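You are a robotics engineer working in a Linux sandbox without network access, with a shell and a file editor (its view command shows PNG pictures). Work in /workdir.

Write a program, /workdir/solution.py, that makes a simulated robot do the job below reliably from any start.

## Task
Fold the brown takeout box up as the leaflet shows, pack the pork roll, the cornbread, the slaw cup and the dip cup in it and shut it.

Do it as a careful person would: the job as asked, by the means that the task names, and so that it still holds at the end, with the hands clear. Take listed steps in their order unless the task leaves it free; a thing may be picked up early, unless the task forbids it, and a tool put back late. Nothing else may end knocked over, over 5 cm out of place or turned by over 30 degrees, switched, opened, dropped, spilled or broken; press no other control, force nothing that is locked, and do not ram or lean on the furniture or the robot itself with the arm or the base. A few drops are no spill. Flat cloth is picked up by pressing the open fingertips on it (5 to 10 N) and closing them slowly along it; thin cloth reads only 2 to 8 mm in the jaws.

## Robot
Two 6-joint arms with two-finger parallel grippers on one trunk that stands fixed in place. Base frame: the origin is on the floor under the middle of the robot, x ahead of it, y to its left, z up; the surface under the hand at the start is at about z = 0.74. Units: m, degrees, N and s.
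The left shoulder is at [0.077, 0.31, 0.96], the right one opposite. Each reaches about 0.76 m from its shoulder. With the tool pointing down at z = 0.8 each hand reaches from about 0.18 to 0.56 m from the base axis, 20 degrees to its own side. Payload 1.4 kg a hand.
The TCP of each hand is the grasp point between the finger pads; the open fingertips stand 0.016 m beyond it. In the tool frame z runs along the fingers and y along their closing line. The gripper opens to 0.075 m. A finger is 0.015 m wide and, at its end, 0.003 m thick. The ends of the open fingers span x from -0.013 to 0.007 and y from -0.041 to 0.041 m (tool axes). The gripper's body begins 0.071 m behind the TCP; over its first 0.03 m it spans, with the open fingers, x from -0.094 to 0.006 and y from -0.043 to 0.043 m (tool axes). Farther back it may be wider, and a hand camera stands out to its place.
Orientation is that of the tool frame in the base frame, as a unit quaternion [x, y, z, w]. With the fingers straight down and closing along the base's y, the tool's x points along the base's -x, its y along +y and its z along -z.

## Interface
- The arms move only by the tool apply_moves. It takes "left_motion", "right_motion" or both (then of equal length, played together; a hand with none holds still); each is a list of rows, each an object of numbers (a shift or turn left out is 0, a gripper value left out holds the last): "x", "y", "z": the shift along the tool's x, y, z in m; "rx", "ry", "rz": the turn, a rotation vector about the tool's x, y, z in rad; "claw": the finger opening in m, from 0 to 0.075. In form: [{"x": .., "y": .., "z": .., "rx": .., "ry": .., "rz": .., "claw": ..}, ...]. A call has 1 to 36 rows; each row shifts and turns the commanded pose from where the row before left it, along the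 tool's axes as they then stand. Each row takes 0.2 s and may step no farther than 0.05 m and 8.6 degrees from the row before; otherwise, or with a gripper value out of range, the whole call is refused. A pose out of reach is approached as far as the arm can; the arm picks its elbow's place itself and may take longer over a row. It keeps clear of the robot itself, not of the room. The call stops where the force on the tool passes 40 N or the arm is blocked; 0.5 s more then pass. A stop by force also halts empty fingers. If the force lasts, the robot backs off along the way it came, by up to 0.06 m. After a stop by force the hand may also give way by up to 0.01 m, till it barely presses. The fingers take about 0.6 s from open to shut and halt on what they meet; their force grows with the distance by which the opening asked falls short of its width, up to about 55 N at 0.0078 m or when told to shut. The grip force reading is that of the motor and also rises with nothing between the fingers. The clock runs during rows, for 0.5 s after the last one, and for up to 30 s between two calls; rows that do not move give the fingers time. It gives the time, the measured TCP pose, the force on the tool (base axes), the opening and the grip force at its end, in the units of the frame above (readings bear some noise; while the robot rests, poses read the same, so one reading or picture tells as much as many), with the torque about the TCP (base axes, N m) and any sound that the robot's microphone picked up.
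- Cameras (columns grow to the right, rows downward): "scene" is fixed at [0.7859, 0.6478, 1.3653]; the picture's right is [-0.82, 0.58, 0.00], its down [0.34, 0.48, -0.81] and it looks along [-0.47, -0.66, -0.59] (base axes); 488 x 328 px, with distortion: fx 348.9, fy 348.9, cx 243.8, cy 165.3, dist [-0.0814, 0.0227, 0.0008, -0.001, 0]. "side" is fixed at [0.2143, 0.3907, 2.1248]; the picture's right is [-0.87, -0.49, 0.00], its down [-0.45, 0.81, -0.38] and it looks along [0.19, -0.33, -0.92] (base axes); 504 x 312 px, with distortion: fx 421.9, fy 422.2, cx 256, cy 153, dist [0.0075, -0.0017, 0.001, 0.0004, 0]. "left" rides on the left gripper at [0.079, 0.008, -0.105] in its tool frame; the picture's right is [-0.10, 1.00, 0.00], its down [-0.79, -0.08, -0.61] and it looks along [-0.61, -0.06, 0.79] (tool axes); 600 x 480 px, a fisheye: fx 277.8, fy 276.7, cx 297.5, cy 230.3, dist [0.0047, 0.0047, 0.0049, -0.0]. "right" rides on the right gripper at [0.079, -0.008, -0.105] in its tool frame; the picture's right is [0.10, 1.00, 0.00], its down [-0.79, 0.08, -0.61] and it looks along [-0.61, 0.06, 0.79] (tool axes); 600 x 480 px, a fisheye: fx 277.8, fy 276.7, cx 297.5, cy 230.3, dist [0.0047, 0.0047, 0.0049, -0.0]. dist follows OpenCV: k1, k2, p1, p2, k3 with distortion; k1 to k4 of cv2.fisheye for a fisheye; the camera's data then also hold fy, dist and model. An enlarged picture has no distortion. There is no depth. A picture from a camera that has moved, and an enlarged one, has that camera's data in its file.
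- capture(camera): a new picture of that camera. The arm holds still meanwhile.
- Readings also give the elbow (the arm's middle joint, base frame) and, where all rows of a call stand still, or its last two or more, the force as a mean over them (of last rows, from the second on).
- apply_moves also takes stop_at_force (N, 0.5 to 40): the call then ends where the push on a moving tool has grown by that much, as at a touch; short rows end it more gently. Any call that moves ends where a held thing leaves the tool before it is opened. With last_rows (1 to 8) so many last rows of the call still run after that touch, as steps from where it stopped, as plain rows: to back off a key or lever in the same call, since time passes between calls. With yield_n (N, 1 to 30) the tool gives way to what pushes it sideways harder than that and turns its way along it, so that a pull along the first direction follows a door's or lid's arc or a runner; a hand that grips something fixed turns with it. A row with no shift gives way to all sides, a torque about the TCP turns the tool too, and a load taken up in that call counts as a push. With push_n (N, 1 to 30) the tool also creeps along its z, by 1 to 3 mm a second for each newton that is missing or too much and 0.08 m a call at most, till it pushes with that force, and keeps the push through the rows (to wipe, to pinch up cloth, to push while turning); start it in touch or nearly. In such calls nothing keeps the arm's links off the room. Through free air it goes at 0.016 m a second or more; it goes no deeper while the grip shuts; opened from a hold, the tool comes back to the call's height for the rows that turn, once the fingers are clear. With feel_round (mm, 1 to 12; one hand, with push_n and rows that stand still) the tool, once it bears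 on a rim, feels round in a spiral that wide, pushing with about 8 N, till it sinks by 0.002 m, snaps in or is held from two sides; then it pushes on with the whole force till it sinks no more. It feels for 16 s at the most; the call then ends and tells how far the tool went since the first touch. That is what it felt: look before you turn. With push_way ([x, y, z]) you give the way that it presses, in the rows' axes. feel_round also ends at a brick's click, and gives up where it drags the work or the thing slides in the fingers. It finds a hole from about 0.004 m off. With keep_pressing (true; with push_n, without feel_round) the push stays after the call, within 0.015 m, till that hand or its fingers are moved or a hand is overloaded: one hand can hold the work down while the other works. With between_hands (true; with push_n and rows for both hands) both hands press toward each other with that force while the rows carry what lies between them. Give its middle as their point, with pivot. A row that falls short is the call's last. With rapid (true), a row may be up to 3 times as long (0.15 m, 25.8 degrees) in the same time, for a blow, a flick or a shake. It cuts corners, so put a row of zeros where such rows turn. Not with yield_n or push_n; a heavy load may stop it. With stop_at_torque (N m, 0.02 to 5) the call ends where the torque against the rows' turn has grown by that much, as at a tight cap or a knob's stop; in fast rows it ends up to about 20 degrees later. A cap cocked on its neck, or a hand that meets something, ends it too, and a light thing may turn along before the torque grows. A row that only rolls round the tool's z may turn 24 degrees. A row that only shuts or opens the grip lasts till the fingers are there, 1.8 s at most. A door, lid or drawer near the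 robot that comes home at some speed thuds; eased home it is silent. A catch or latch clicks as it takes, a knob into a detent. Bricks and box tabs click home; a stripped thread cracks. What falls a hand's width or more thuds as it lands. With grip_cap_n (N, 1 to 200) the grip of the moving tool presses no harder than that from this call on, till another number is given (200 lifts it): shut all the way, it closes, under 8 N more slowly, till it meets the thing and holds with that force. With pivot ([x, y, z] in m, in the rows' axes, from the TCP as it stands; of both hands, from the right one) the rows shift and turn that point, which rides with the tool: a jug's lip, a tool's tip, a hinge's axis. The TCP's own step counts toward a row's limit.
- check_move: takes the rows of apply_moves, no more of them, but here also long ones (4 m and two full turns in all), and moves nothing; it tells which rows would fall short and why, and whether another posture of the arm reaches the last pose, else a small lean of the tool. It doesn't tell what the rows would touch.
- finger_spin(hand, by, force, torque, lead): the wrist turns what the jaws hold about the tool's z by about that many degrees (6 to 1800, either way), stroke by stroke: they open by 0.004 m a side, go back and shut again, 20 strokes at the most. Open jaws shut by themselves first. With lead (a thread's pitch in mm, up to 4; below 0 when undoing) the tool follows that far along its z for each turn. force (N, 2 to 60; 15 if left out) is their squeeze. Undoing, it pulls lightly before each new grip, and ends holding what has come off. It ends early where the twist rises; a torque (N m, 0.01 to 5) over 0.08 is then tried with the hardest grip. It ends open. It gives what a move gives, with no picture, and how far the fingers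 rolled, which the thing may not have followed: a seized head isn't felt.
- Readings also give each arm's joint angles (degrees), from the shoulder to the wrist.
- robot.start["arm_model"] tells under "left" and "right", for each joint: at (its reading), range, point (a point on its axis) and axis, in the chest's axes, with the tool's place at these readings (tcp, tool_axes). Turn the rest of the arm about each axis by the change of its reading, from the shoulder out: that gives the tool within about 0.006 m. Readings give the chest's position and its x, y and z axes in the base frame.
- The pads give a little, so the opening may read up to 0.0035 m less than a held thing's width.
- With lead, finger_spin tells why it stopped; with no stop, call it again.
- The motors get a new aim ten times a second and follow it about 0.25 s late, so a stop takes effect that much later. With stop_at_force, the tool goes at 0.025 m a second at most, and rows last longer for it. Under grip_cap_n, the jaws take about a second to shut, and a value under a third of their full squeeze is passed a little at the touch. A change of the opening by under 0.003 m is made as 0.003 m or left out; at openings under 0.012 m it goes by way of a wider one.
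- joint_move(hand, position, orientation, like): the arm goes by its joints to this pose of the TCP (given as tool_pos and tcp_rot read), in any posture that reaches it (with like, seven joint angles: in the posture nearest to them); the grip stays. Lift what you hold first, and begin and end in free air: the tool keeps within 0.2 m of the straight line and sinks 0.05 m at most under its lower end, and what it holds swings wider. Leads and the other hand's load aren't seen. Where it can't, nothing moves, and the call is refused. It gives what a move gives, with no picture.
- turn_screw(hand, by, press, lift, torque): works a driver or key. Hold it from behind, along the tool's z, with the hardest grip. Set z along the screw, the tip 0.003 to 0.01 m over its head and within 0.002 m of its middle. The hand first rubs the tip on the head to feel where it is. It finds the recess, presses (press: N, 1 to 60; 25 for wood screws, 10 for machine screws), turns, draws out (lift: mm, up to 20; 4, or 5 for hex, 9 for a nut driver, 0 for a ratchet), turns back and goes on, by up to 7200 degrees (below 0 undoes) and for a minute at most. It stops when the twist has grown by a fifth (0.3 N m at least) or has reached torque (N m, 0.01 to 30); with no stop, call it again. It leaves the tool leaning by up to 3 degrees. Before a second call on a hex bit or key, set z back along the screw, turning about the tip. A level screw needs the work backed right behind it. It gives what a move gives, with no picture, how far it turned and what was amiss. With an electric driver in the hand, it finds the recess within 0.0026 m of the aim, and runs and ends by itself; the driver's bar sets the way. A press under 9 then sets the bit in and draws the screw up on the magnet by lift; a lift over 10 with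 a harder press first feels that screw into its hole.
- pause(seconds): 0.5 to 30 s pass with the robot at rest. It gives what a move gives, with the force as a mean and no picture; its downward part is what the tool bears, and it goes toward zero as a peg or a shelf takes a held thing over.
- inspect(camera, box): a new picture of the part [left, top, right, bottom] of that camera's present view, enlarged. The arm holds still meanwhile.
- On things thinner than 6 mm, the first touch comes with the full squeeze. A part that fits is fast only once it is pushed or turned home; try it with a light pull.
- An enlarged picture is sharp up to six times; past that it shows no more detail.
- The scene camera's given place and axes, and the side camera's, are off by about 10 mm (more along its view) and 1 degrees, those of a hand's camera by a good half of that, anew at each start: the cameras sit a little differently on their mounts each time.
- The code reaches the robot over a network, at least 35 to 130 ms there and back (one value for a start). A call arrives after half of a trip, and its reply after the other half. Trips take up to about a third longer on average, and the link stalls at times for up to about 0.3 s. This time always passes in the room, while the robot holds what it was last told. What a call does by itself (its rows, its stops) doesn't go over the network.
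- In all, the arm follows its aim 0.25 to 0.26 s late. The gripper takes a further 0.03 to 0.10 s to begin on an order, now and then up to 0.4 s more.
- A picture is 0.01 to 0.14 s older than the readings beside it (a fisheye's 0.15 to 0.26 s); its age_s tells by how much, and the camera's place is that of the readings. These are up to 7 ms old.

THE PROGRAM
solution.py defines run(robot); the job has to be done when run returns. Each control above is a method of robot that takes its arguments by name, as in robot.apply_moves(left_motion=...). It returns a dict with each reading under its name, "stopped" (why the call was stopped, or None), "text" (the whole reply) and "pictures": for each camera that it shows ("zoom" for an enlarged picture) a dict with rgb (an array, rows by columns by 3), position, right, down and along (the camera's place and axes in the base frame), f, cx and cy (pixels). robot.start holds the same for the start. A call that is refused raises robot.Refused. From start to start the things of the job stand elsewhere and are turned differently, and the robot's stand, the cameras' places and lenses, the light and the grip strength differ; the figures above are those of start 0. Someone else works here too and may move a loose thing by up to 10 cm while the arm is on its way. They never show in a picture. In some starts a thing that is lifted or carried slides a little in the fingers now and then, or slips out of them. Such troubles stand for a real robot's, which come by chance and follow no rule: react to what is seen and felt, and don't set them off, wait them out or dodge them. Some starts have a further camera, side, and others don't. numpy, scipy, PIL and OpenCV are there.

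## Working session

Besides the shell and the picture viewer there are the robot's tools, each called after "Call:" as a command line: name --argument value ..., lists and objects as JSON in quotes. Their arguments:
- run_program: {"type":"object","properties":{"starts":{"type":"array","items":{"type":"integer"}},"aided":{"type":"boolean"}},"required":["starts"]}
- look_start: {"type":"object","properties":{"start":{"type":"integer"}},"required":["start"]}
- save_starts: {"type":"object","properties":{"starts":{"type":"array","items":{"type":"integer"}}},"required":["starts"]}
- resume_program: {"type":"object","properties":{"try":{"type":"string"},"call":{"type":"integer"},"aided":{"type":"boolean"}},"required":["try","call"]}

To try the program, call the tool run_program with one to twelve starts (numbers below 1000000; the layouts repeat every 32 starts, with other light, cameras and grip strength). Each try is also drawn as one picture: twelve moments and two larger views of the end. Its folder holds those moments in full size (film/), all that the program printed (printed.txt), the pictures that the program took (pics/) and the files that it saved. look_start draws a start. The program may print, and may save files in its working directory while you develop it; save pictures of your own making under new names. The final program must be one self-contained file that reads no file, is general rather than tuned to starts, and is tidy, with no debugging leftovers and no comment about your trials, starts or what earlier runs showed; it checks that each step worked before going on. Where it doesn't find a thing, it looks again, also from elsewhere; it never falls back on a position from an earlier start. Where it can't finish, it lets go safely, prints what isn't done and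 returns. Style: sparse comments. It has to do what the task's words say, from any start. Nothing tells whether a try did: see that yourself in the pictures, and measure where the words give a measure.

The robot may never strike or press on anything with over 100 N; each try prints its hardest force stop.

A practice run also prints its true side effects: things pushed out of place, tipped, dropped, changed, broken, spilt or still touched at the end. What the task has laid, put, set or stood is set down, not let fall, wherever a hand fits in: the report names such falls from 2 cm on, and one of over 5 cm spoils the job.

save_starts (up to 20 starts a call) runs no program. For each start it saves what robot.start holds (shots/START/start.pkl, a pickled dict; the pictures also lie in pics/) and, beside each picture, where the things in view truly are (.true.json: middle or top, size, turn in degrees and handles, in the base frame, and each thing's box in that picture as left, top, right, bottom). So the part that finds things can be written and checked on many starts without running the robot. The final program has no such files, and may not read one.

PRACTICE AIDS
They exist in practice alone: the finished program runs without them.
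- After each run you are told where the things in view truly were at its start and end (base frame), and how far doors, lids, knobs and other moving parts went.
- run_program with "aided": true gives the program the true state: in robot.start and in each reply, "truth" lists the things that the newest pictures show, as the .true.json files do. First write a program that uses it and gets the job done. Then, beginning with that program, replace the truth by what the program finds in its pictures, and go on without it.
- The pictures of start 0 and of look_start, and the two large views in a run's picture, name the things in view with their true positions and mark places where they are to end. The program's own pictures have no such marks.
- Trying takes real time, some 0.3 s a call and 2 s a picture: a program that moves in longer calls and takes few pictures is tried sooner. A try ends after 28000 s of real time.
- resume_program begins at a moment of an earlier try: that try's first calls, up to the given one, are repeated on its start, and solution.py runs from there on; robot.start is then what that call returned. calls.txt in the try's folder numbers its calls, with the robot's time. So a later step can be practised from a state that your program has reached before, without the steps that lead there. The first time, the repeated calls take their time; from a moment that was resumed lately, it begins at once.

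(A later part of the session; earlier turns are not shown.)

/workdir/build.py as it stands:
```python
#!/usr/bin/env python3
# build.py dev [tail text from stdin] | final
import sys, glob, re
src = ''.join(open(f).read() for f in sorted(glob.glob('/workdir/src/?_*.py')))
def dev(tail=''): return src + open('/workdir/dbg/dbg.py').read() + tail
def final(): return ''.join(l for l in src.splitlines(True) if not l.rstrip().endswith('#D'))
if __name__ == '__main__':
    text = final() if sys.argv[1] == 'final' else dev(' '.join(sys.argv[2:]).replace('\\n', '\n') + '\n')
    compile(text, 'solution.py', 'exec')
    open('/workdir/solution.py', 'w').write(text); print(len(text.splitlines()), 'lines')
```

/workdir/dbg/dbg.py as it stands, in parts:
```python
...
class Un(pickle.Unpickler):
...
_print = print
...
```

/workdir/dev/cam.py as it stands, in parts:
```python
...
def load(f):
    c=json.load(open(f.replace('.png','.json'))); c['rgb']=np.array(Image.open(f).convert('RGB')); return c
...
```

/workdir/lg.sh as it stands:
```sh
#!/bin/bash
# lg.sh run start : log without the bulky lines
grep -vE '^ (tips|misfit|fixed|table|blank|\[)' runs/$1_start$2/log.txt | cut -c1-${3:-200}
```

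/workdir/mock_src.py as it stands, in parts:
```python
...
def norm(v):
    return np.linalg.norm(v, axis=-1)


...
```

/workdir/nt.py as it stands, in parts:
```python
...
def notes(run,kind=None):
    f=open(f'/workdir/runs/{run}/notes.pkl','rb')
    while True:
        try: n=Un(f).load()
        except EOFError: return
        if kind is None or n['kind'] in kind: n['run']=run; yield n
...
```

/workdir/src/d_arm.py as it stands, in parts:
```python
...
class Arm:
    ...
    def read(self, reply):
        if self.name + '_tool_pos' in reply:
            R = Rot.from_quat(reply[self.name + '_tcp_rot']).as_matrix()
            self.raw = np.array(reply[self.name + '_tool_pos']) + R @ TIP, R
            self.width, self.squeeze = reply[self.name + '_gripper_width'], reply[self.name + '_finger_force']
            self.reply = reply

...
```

View /workdir/m.png

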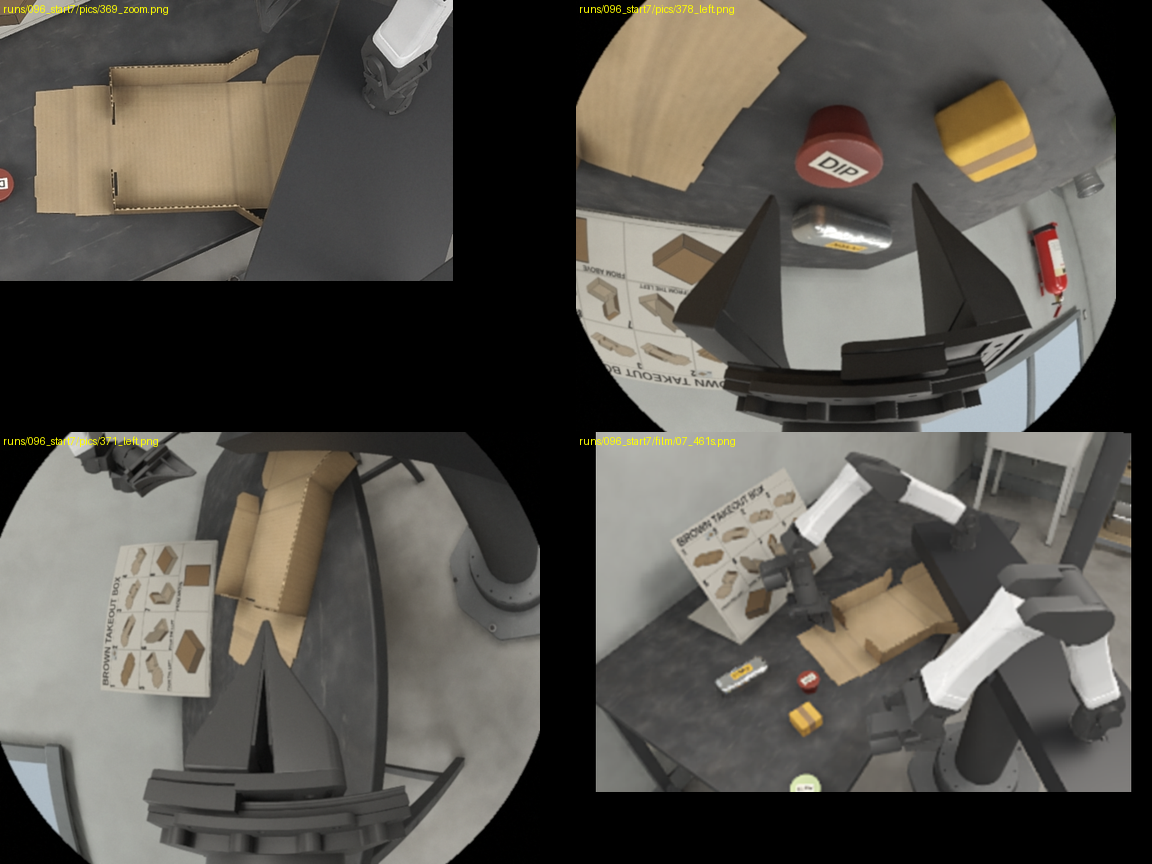

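```bash
cd /workdir; ./lg.sh 096 12 200 | grep -B22 -A6 -m1 '^PRINT.*out of reach' | grep -vE ' r[0-9]+ A|press|close|load' | cut -c1-170; sed -n 134,152p runs/096_start12/calls.txt | tr '\n' ';'; ls runs/096_start12/pics | sort -n | awk -F_ '$1+0>=132 && $1+0<=156' | grep png | tr '\n' ' '; sed -n 60,163p src/a_core.py
```

```text
 leg 49.0 6.7 [-3.2 -2.6 3.1] <605 105 782 -171 t1>
 down 49.0 [0.4 1.7 -3.2] <609 109 756 -171 t0>
 haul -inf None 1 [278. -110. 140.2] [390. -50. 140.2]
 drag 1.00 right
 glance right 34 0.97 33 [0.6 -0.7 2.2]
 left [-0.5 0.4 0. ] <386 -51 137> 
 fit 0.95 548
 LOOK 120 True err [0.8 -0.9 0.7] 
 nip 0.99 near right top 40 [0. 0. -1.] [0. 1. 0.]
 glance right 58 0.96 55 [0.3 -1.2 1. ]
 fit 0.95 355
 LOOK 138 True err [-0.5 -0.3 0.8] near=5/5 
 nip 0.99 near right top 40 [0. 0. -1.] [0. 1. 0.]
 glance right 56 0.95 55 [0.9 -2. 1.1]
 !! 145 apply_moves right hand out of reach, approached as far as the arm can: row 1 (row 1: the arm would meet the other arm; short by 0.011 m and 2.0 degrees)
 !! 146 apply_moves right hand out of reach, approached as far as the arm can: row 1 (row 1: the arm would meet the other arm; short by 0.006 m and 0.0 degrees)
PRINT Trouble at the step "near": the right arm was held up (out of reach)
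 !! 147 apply_moves right hand out of reach, approached as far as the arm can: row 5 (row 5: the arm would meet the other arm; short by 0.021 m and 0.0 degrees)
 !! 148 joint_move 
 fit 0.95 544
 LOOK 154 True err [-0.2 -0.2 0.7] near=5/5 
 FOOD 158 cornbread err [3.2 -2.4 -1.2] 0.79 200 
 FOOD 158 slaw cup err [1.2 -3.3 0. ] 0.90 244 
134 188.4 s apply_moves;135 189.5 s pause;136 189.6 s inspect;137 189.7 s inspect;138 189.9 s capture;139 191.4 s apply_moves;140 192.5 s apply_moves;141 193.6 s pause;142 193.7 s capture;143 194.6 s apply_moves;144 195.5 s apply_moves;145 196.4 s apply_moves;146 197.2 s apply_moves;147 198.8 s apply_moves;148 199.6 s joint_move;149 202.4 s apply_moves;150 203.6 s pause;151 203.7 s inspect;152 203.8 s inspect;139_zoom.png 140_zoom.png 141_right.png 142_left.png 147_right.png 
def cosd(a):
    return np.cos(np.radians(a))


def about(k, a):
    R = np.zeros(np.shape(a) + (3, 3))
    i, j = (k + 1) % 3, (k + 2) % 3
    R[..., k, k] = 1
    R[..., i, i] = R[..., j, j] = cosd(a)
    R[..., j, i] = sind(a)
    R[..., i, j] = -R[..., j, i]
    return R


def rx(a):
    return about(0, a)


def ry(a):
    return about(1, a)


def rz(a):
    return about(2, a)


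def hor(az):
    return rz(az)[..., 0]


def lean(az, tilt):
    """Direction that is tilted from straight down toward the azimuth."""
    return (rz(az) @ ry(180 - np.asarray(tilt)))[..., 2]


def frame(z, x):
    """Tool axes from the fingers' direction and the camera's side."""
    z = unit(z)
    y = unit(np.cross(z, x))
    return np.stack([np.cross(y, z), y, z + 0 * y], -1)


def azimuth(v):
    return np.degrees(np.arctan2(v[..., 1], v[..., 0]))


def wrap(a):
    return (a + 180) % 360 - 180


def shoulder(name):
    return vec(0.06, 0.3 * SIDE[name], 0.96)


def ik(name, tip, R):
    """Joint angles for fingertip poses, and the reach left over."""
    w = tip - R @ WRIST - shoulder(name)
    a = azimuth(w)
    L = rz(-a) @ R
    yaw = np.degrees(np.arcsin(np.clip(L[..., 1, 2], -1, 1)))
    pitch = np.degrees(np.arctan2(L[..., 0, 2], L[..., 2, 2])) % 360
    r = norm(w[..., :2]) - 0.02 - HAND * sind(pitch)
    h = w[..., 2] - HAND * cosd(pitch)
    d = np.hypot(r, h)
    el = np.arccos(np.clip((d * d - UPPER ** 2 - FORE ** 2) / (2 * UPPER * FORE), -1, 1))
    sh = np.degrees(np.arctan2(r, h) - np.arctan2(FORE * np.sin(el), UPPER + FORE * np.cos(el)))
    el = np.degrees(el) + 13.76
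    roll = azimuth((rx(yaw) @ ry(-pitch) @ L)[..., 0])
    return np.stack([a, sh, el, pitch - sh - el, yaw, roll], -1), UPPER + FORE - d


def links(name, q):
    """Shoulder, elbow, wrist joints and fingertip, and the tool's axes."""
    a, sh, el, bend, yaw, roll = np.moveaxis(q, -1, 0)
    A = rz(a)
    pts = [shoulder(name) + A[..., 0] * 0.02]
    for length, angle in ((UPPER, sh), (FORE, sh + el - 13.76), (HAND, sh + el + bend)):
        pts.append(pts[-1] + (A @ ry(angle))[..., 2] * length)
    R = A @ ry(sh + el + bend) @ rx(-yaw) @ rz(roll)
    return pts + [pts[-1] + R @ WRIST], R


def fk(name, q):
    pts, R = links(name, q)
    return pts[-1], R


def jacobian(name, q):
    """Fingertip shift and turn for each joint's turn."""
    pts, R = links(name, q)
    A = rz(q[..., 0])
    axes = [A[..., 2], A[..., 1], A[..., 1], A[..., 1], -(A @ ry(q[..., 1:4].sum(-1)))[..., 0], R[..., 2]]
    points = [shoulder(name), *pts[:4], pts[3]]
    return np.stack([np.concatenate([np.cross(a, pts[4] - p), a], -1) for a, p in zip(axes, points)], -1)


def loaded(name, q, force):
    """The angles that the soft joints must be asked for to push with this force."""
    return q + np.degrees(force @ jacobian(name, q)[..., :3, :] / GAINS)


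def slack(q):
    return np.minimum(q - LIMITS[0], LIMITS[1] - q).min(-1)
```

```bash
cd /workdir; cat t_ear.py | head -30; sed -n 1,58p src/a_core.py; grep -n 'def body' -A62 src/b_model.py | head -110
```

```text
import sys
sys.argv=sys.argv[:1]+sys.argv[1:]
exec(open('/workdir/mock.py').read().split("if __name__")[0])
os.chdir('/tmp')
def mk(n):
    global TAP
    m=Mock(n); TAP=Tap(m); job=m.job=MJob(TAP); job.setup(LAY[n]); return job
job=mk(1); job.foods={}
def ear_sweep2(box, name, lead, swivel):
    sw=ear_sweep(box,name,lead)
    side=np.sign(box.hinge(name)[1][2,1]); mid=sw.touches[len(sw.touches)//2]
    for t in sw.touches:
        t.turn=t.turn@rz(swivel*wrap(azimuth(t.away)-azimuth(mid.away)))
    return sw
base={'near':86,'far':87}|dict.fromkeys(EARS,-33)
for name,poses in (('far front ear',[(362,-54,137),(350,-50,151),(370,-70,119),(340,-109,119),(420,-200,176),(400,-50,176)]),('near front ear',[(362,-54,137),(350,-50,151),(370,-70,119),(420,-200,176),(400,-50,176)]),
   ('far back ear',[(362,-54,137),(430,-110,127),(410,-70,111),(420,-100,176),(400,-50,176)]),('near back ear',[(362,-54,137),(430,-110,127),(410,-70,111),(470,-70,127),(420,-100,176),(400,-50,176)])):
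    for p in poses:
        box=Box(p[0]/1e3,p[1]/1e3,p[2],base); _,spots,load=pair_job(box,name); out=[]
        for lead,sv in ((12,0),(1,0),(12,.5),(6,.5),(12,.8),(5,.8),(18,.3)):
            c=time.process_time()
            pl=plan_pair(job.arms,[ear_sweep2(box,name,lead,sv)],spots,load,job.things() if p[2]<160 else [])
            out.append('%.2f%s(%.1f)'%(pl[0].merit,pl[0].option.arm.name[0],time.process_time()-c) if pl else '   -     ')
        _print(name,p,*out,flush=True)
    base[name]=88
import copy
import re
from collections import namedtuple

import cv2
import numpy as np
from scipy.optimize import least_squares
from scipy.spatial.transform import Rotation as Rot

TABLE = 0.74
CARD = 0.003
WIDE = 0.075
UP = np.array([0.0, 0.0, 1.0])
ZERO = np.zeros(3)
TIP = np.array([0.0, 0.0, 0.016])
WRIST = np.array([0.0447, 0.0, 0.182])
UPPER, FORE, HAND = 0.264, 0.2522, 0.074
GAINS = np.array([80.0, 80, 80, 10, 10, 10])
LIMITS = np.array([[-148, -88, 16, -88, -88, -118], [173, 118, 175, 88, 88, 118]])
SIDE = {'left': 1, 'right': -1}
RANDOM = np.random.default_rng(1)


class Failed(Exception):
    pass


def vec(*v):
    return np.array(v, float)


def combos(*axes):
    return [a.ravel() for a in np.meshgrid(*axes)]


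def norm(v):
    return np.linalg.norm(v, axis=-1)


def unit(v):
    v = np.asarray(v, float)
    return v / np.maximum(norm(v), 1e-12)[..., None]


def capped(v, most):
    return v * min(1.0, most / max(norm(v), 1e-9))


def expm(v):
    return cv2.Rodrigues(np.asarray(v, float))[0]


def logm(R):
    return Rot.from_matrix(R).as_rotvec()


def sind(a):
    return np.sin(np.radians(a))
295:def body(name, q, width=0.0):
296-    pts, R = links(name, q)
297-    swing, slope = rz(q[..., 0]), q[..., 1] + q[..., 2]
298-    parts = (pts[4], R, hand_balls(width)), (pts[2], swing @ ry(slope + q[..., 3]), WRIST_BALLS), (pts[2], swing @ ry(slope), FOREARM_BALLS)
299-    centres = [p[..., None, :] + balls[:, :3] @ np.swapaxes(axes, -1, -2) for p, axes, balls in parts]
300-    return np.concatenate(centres, -2).astype(np.float32), np.concatenate([balls[:, 3] for _, _, balls in parts]).astype(np.float32)
301-
302-
303-def coarse(centres, radii):
304-    keep = (radii > 0.0075) | (np.arange(len(radii)) < 2)
305-    return centres[..., keep, :], radii[keep]
306-
307-
308-def bulk(centres, radii):
309-    keep = np.nonzero(radii > 0.0195)[0]
310-    return centres[..., keep, :], radii[keep]
311-
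312-
313-def slab_gap(centres, radii, slabs):
314-    flat = centres.reshape(-1, 3).T
315-    gap = np.ones(flat.shape[1], np.float32)
316-    for middle, R, half in slabs:
317-        d = np.abs(np.float32(R.T) @ flat - np.float32(middle @ R)[:, None]) - np.float32(half)[:, None]
318-        gap = np.minimum(gap, np.sqrt((np.maximum(d, 0) ** 2).sum(0)) + np.minimum(d.max(0), 0))
319-    return (gap.reshape(centres.shape[:-1]) - radii).min(-1)
320-
321-
322-def ball_gap(centres, radii, others, other_radii):
323-    flat = centres.reshape(-1, 3)
324-    pairs = (-2 * others) @ flat.T
325-    pairs += (others ** 2).sum(1)[:, None] + np.float32(1e-6)
326-    pairs += (flat ** 2).sum(1)
327-    np.sqrt(np.abs(pairs, out=pairs), out=pairs)
328-    pairs -= other_radii[:, None]
329-    return (pairs.min(0).reshape(centres.shape[:-1]) - radii).min(-1)
330-
331-
332-def jut(R, way, width=0.0):
333-    """How far the chisel-shaped tips stand out that way from the point between them."""
334-    d = way @ R
335-    return np.maximum(0.006 * d[..., 0], -0.007 * d[..., 0]) + (width / 2 + 0.002) * np.abs(d[..., 1])
336-
337-
338-def lowest(R, width=0.0):
339-    return jut(R, -UP, width)
340-
341-
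342-TRUNK = [(vec(*middle), np.eye(3), vec(*half)) for middle, half in (
343-    ((0.03, 0, 0.826), (0.134, 0.435, 0.035)), ((0, 0, 0.9), (0.14, 0.12, 0.06)),
344-    ((0.06, 0.3, 0.94), (0.055, 0.05, 0.1)), ((0.06, -0.3, 0.94), (0.055, 0.05, 0.1)))]
345-
346-
347-RAIL = np.array([(x, y, z, 16) for x, z in ((-5, -92), (-12, -110)) for y in (-60, -40, -20, 0, 20, 40, 60)]) / 1000
348-
349-
350-def screen(name, q, width):
351-    """Balls that cover all of the arm that a camera may see."""
352-    centres, radii = body(name, q, width)
353-    pts, R = links(name, q)
354-    rail, upper = pts[4][..., None, :] + RAIL[:, :3] @ np.swapaxes(R, -1, -2), np.linspace(pts[0], pts[1], 7, axis=-2)
355-    return np.concatenate([centres, rail, upper], -2), np.concatenate([radii, RAIL[:, 3], np.full(7, 0.05)])
```

```bash
cd /workdir; ls runs/096_start12/pics | sort -n | awk -F_ '$1+0>=118 && $1+0<=150' | grep png | tr '\n' ' '; ls runs/096_start12/pics | wc -l; cat runs/096_start12/pics/142_left.json | head -c 600; echo; python3 - <<'E'
import sys,os
sys.argv=sys.argv[:1]
exec(open('/workdir/mock.py').read().split("if __name__")[0])
os.chdir('/workdir')
f=open('runs/096_start12/notes.pkl','rb')
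while True:
    try: n=Un(f).load()
    except EOFError: break
    if 115<n['call']<160:
        _print(n['kind'],n['call'],[(len(s),s[-1].get('call'),np.round(s[0][0],3)) for s in n['shots']])
        if n['kind']=='glance':
            s=n['shots'][0]; C,r=s[3]
            h=len(C)//2
            d=norm(C[:h,None]-C[None,h:])-r[:h,None]-r[None,h:]; i,j=np.unravel_index(d.argmin(),d.shape); _print('  gap',d.min(),i,j,h,C[i],C[h+j],r[i],r[h+j], 'tips',C[0],C[h])
E
```

```text
126_right.png 139_zoom.png 140_zoom.png 141_right.png 142_left.png 147_right.png 396
{"position": [0.2758, 0.21, 1.0194], "right": [0.5938, 0.6787, -0.4322], "down": [0.6064, -0.0244, 0.7948], "along": [0.5289, -0.734, -0.4261], "f": 277.8, "cx": 297.5, "cy": 230.3, "fy": 276.7, "dist": [0.0047, 0.0047, 0.0049, -0.0], "model": "fisheye", "age_s": 0.207}Traceback (most recent call last):
  File "<stdin>", line 10, in <module>
TypeError: 'int' object is not subscriptable
```

```bash
cd /workdir; cat > ld.py <<'E'
import sys,os
_argv=sys.argv[:]; sys.argv=sys.argv[:1]
exec(open('/workdir/mock.py').read().split("if __name__")[0])
os.chdir('/workdir'); sys.argv=_argv
def notes(run):
    f=open(f'/workdir/runs/{run}/notes.pkl','rb')
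    while True:
        try: yield Un(f).load()
        except EOFError: return
E
python3 - <<'E'
exec(open('/workdir/ld.py').read())
for n in notes('096_start12'):
    if 115<n['call']<160 and n['kind']=='glance':
        s=n['shots'][0]; C,r=[a for a in s if isinstance(a,list) and len(a)==2 and len(a[0])>50][0]
        h=len(C)//2
        d=norm(C[:h,None]-C[None,h:])-r[:h,None]-r[None,h:]; i,j=np.unravel_index(d.argmin(),d.shape)
        np.set_printoptions(precision=3)
        _print(n['call'],'gap',d.min(),i,j,h,C[i],C[h+j],r[i],r[h+j], 'tips',C[0],C[h])
E
grep -n 'def hand_balls' -B3 -A22 src/b_model.py
```

```text
124 gap 0.010079073952510953 75 1 105 [0.356 0.126 0.943] [0.351 0.161 0.917] 0.032999999821186066 0.001500000013038516 tips [0.26  0.055 0.765] [0.32  0.184 0.868]
142 gap 0.01425063912756741 75 1 105 [0.355 0.122 0.945] [0.351 0.161 0.917] 0.032999999821186066 0.001500000013038516 tips [0.257 0.051 0.769] [0.32  0.184 0.868]
273-    return ((outline - hinge) @ out).max()
274-
275-
276:def hand_balls(width):
277-    """Balls that fill the hand, in the tool's axes from the fingertip; the tips come first."""
278-    balls = []
279-    for depth, count in ((2, 2), (8, 3), (15, 3), (23, 4), (32, 4), (43, 4), (55, 4), (68, 4)):
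280-        r = max(1.5, np.interp(depth, (0, 28, 68), (2, 6.5, 23.5)) / 2)
281-        for x in np.linspace(6 - r, -7 - 0.93 * depth + r, count):
282-            balls += [(x, s * (width * 500 + r), -depth, r) for s in (1, -1)]
283-    balls += [(x, y, -88, 15) for x in (-8, -32, -56, -82) for y in (-30, 0, 30)]
284-    balls += [(-45, 0, -125, 32), (-45, 0, -165, 30), (-82, 0, -116, 17), (85, 0, -132, 20)] + [(x, 0, -134, 8) for x in (5, 25, 45)]
285-    return np.array(balls) / 1000
286-
287-
288-WRIST_BALLS = np.array([(-70, 0, 78, 33), (-70, 0, 55, 31), (-25, 0, 66, 32), (-3, 0, 10, 47)]) / 1000
289-FOREARM_BALLS = np.array([(0, 0, -42, 40), (0, 0, -100, 35), (0, 0, -150, 38), (0, 0, -195, 48), (10, 0, -240, 70)]) / 1000
290-
291-
292-FINGERS = 56
293-
294-
295-def body(name, q, width=0.0):
296-    pts, R = links(name, q)
297-    swing, slope = rz(q[..., 0]), q[..., 1] + q[..., 2]
298-    parts = (pts[4], R, hand_balls(width)), (pts[2], swing @ ry(slope + q[..., 3]), WRIST_BALLS), (pts[2], swing @ ry(slope), FOREARM_BALLS)
```

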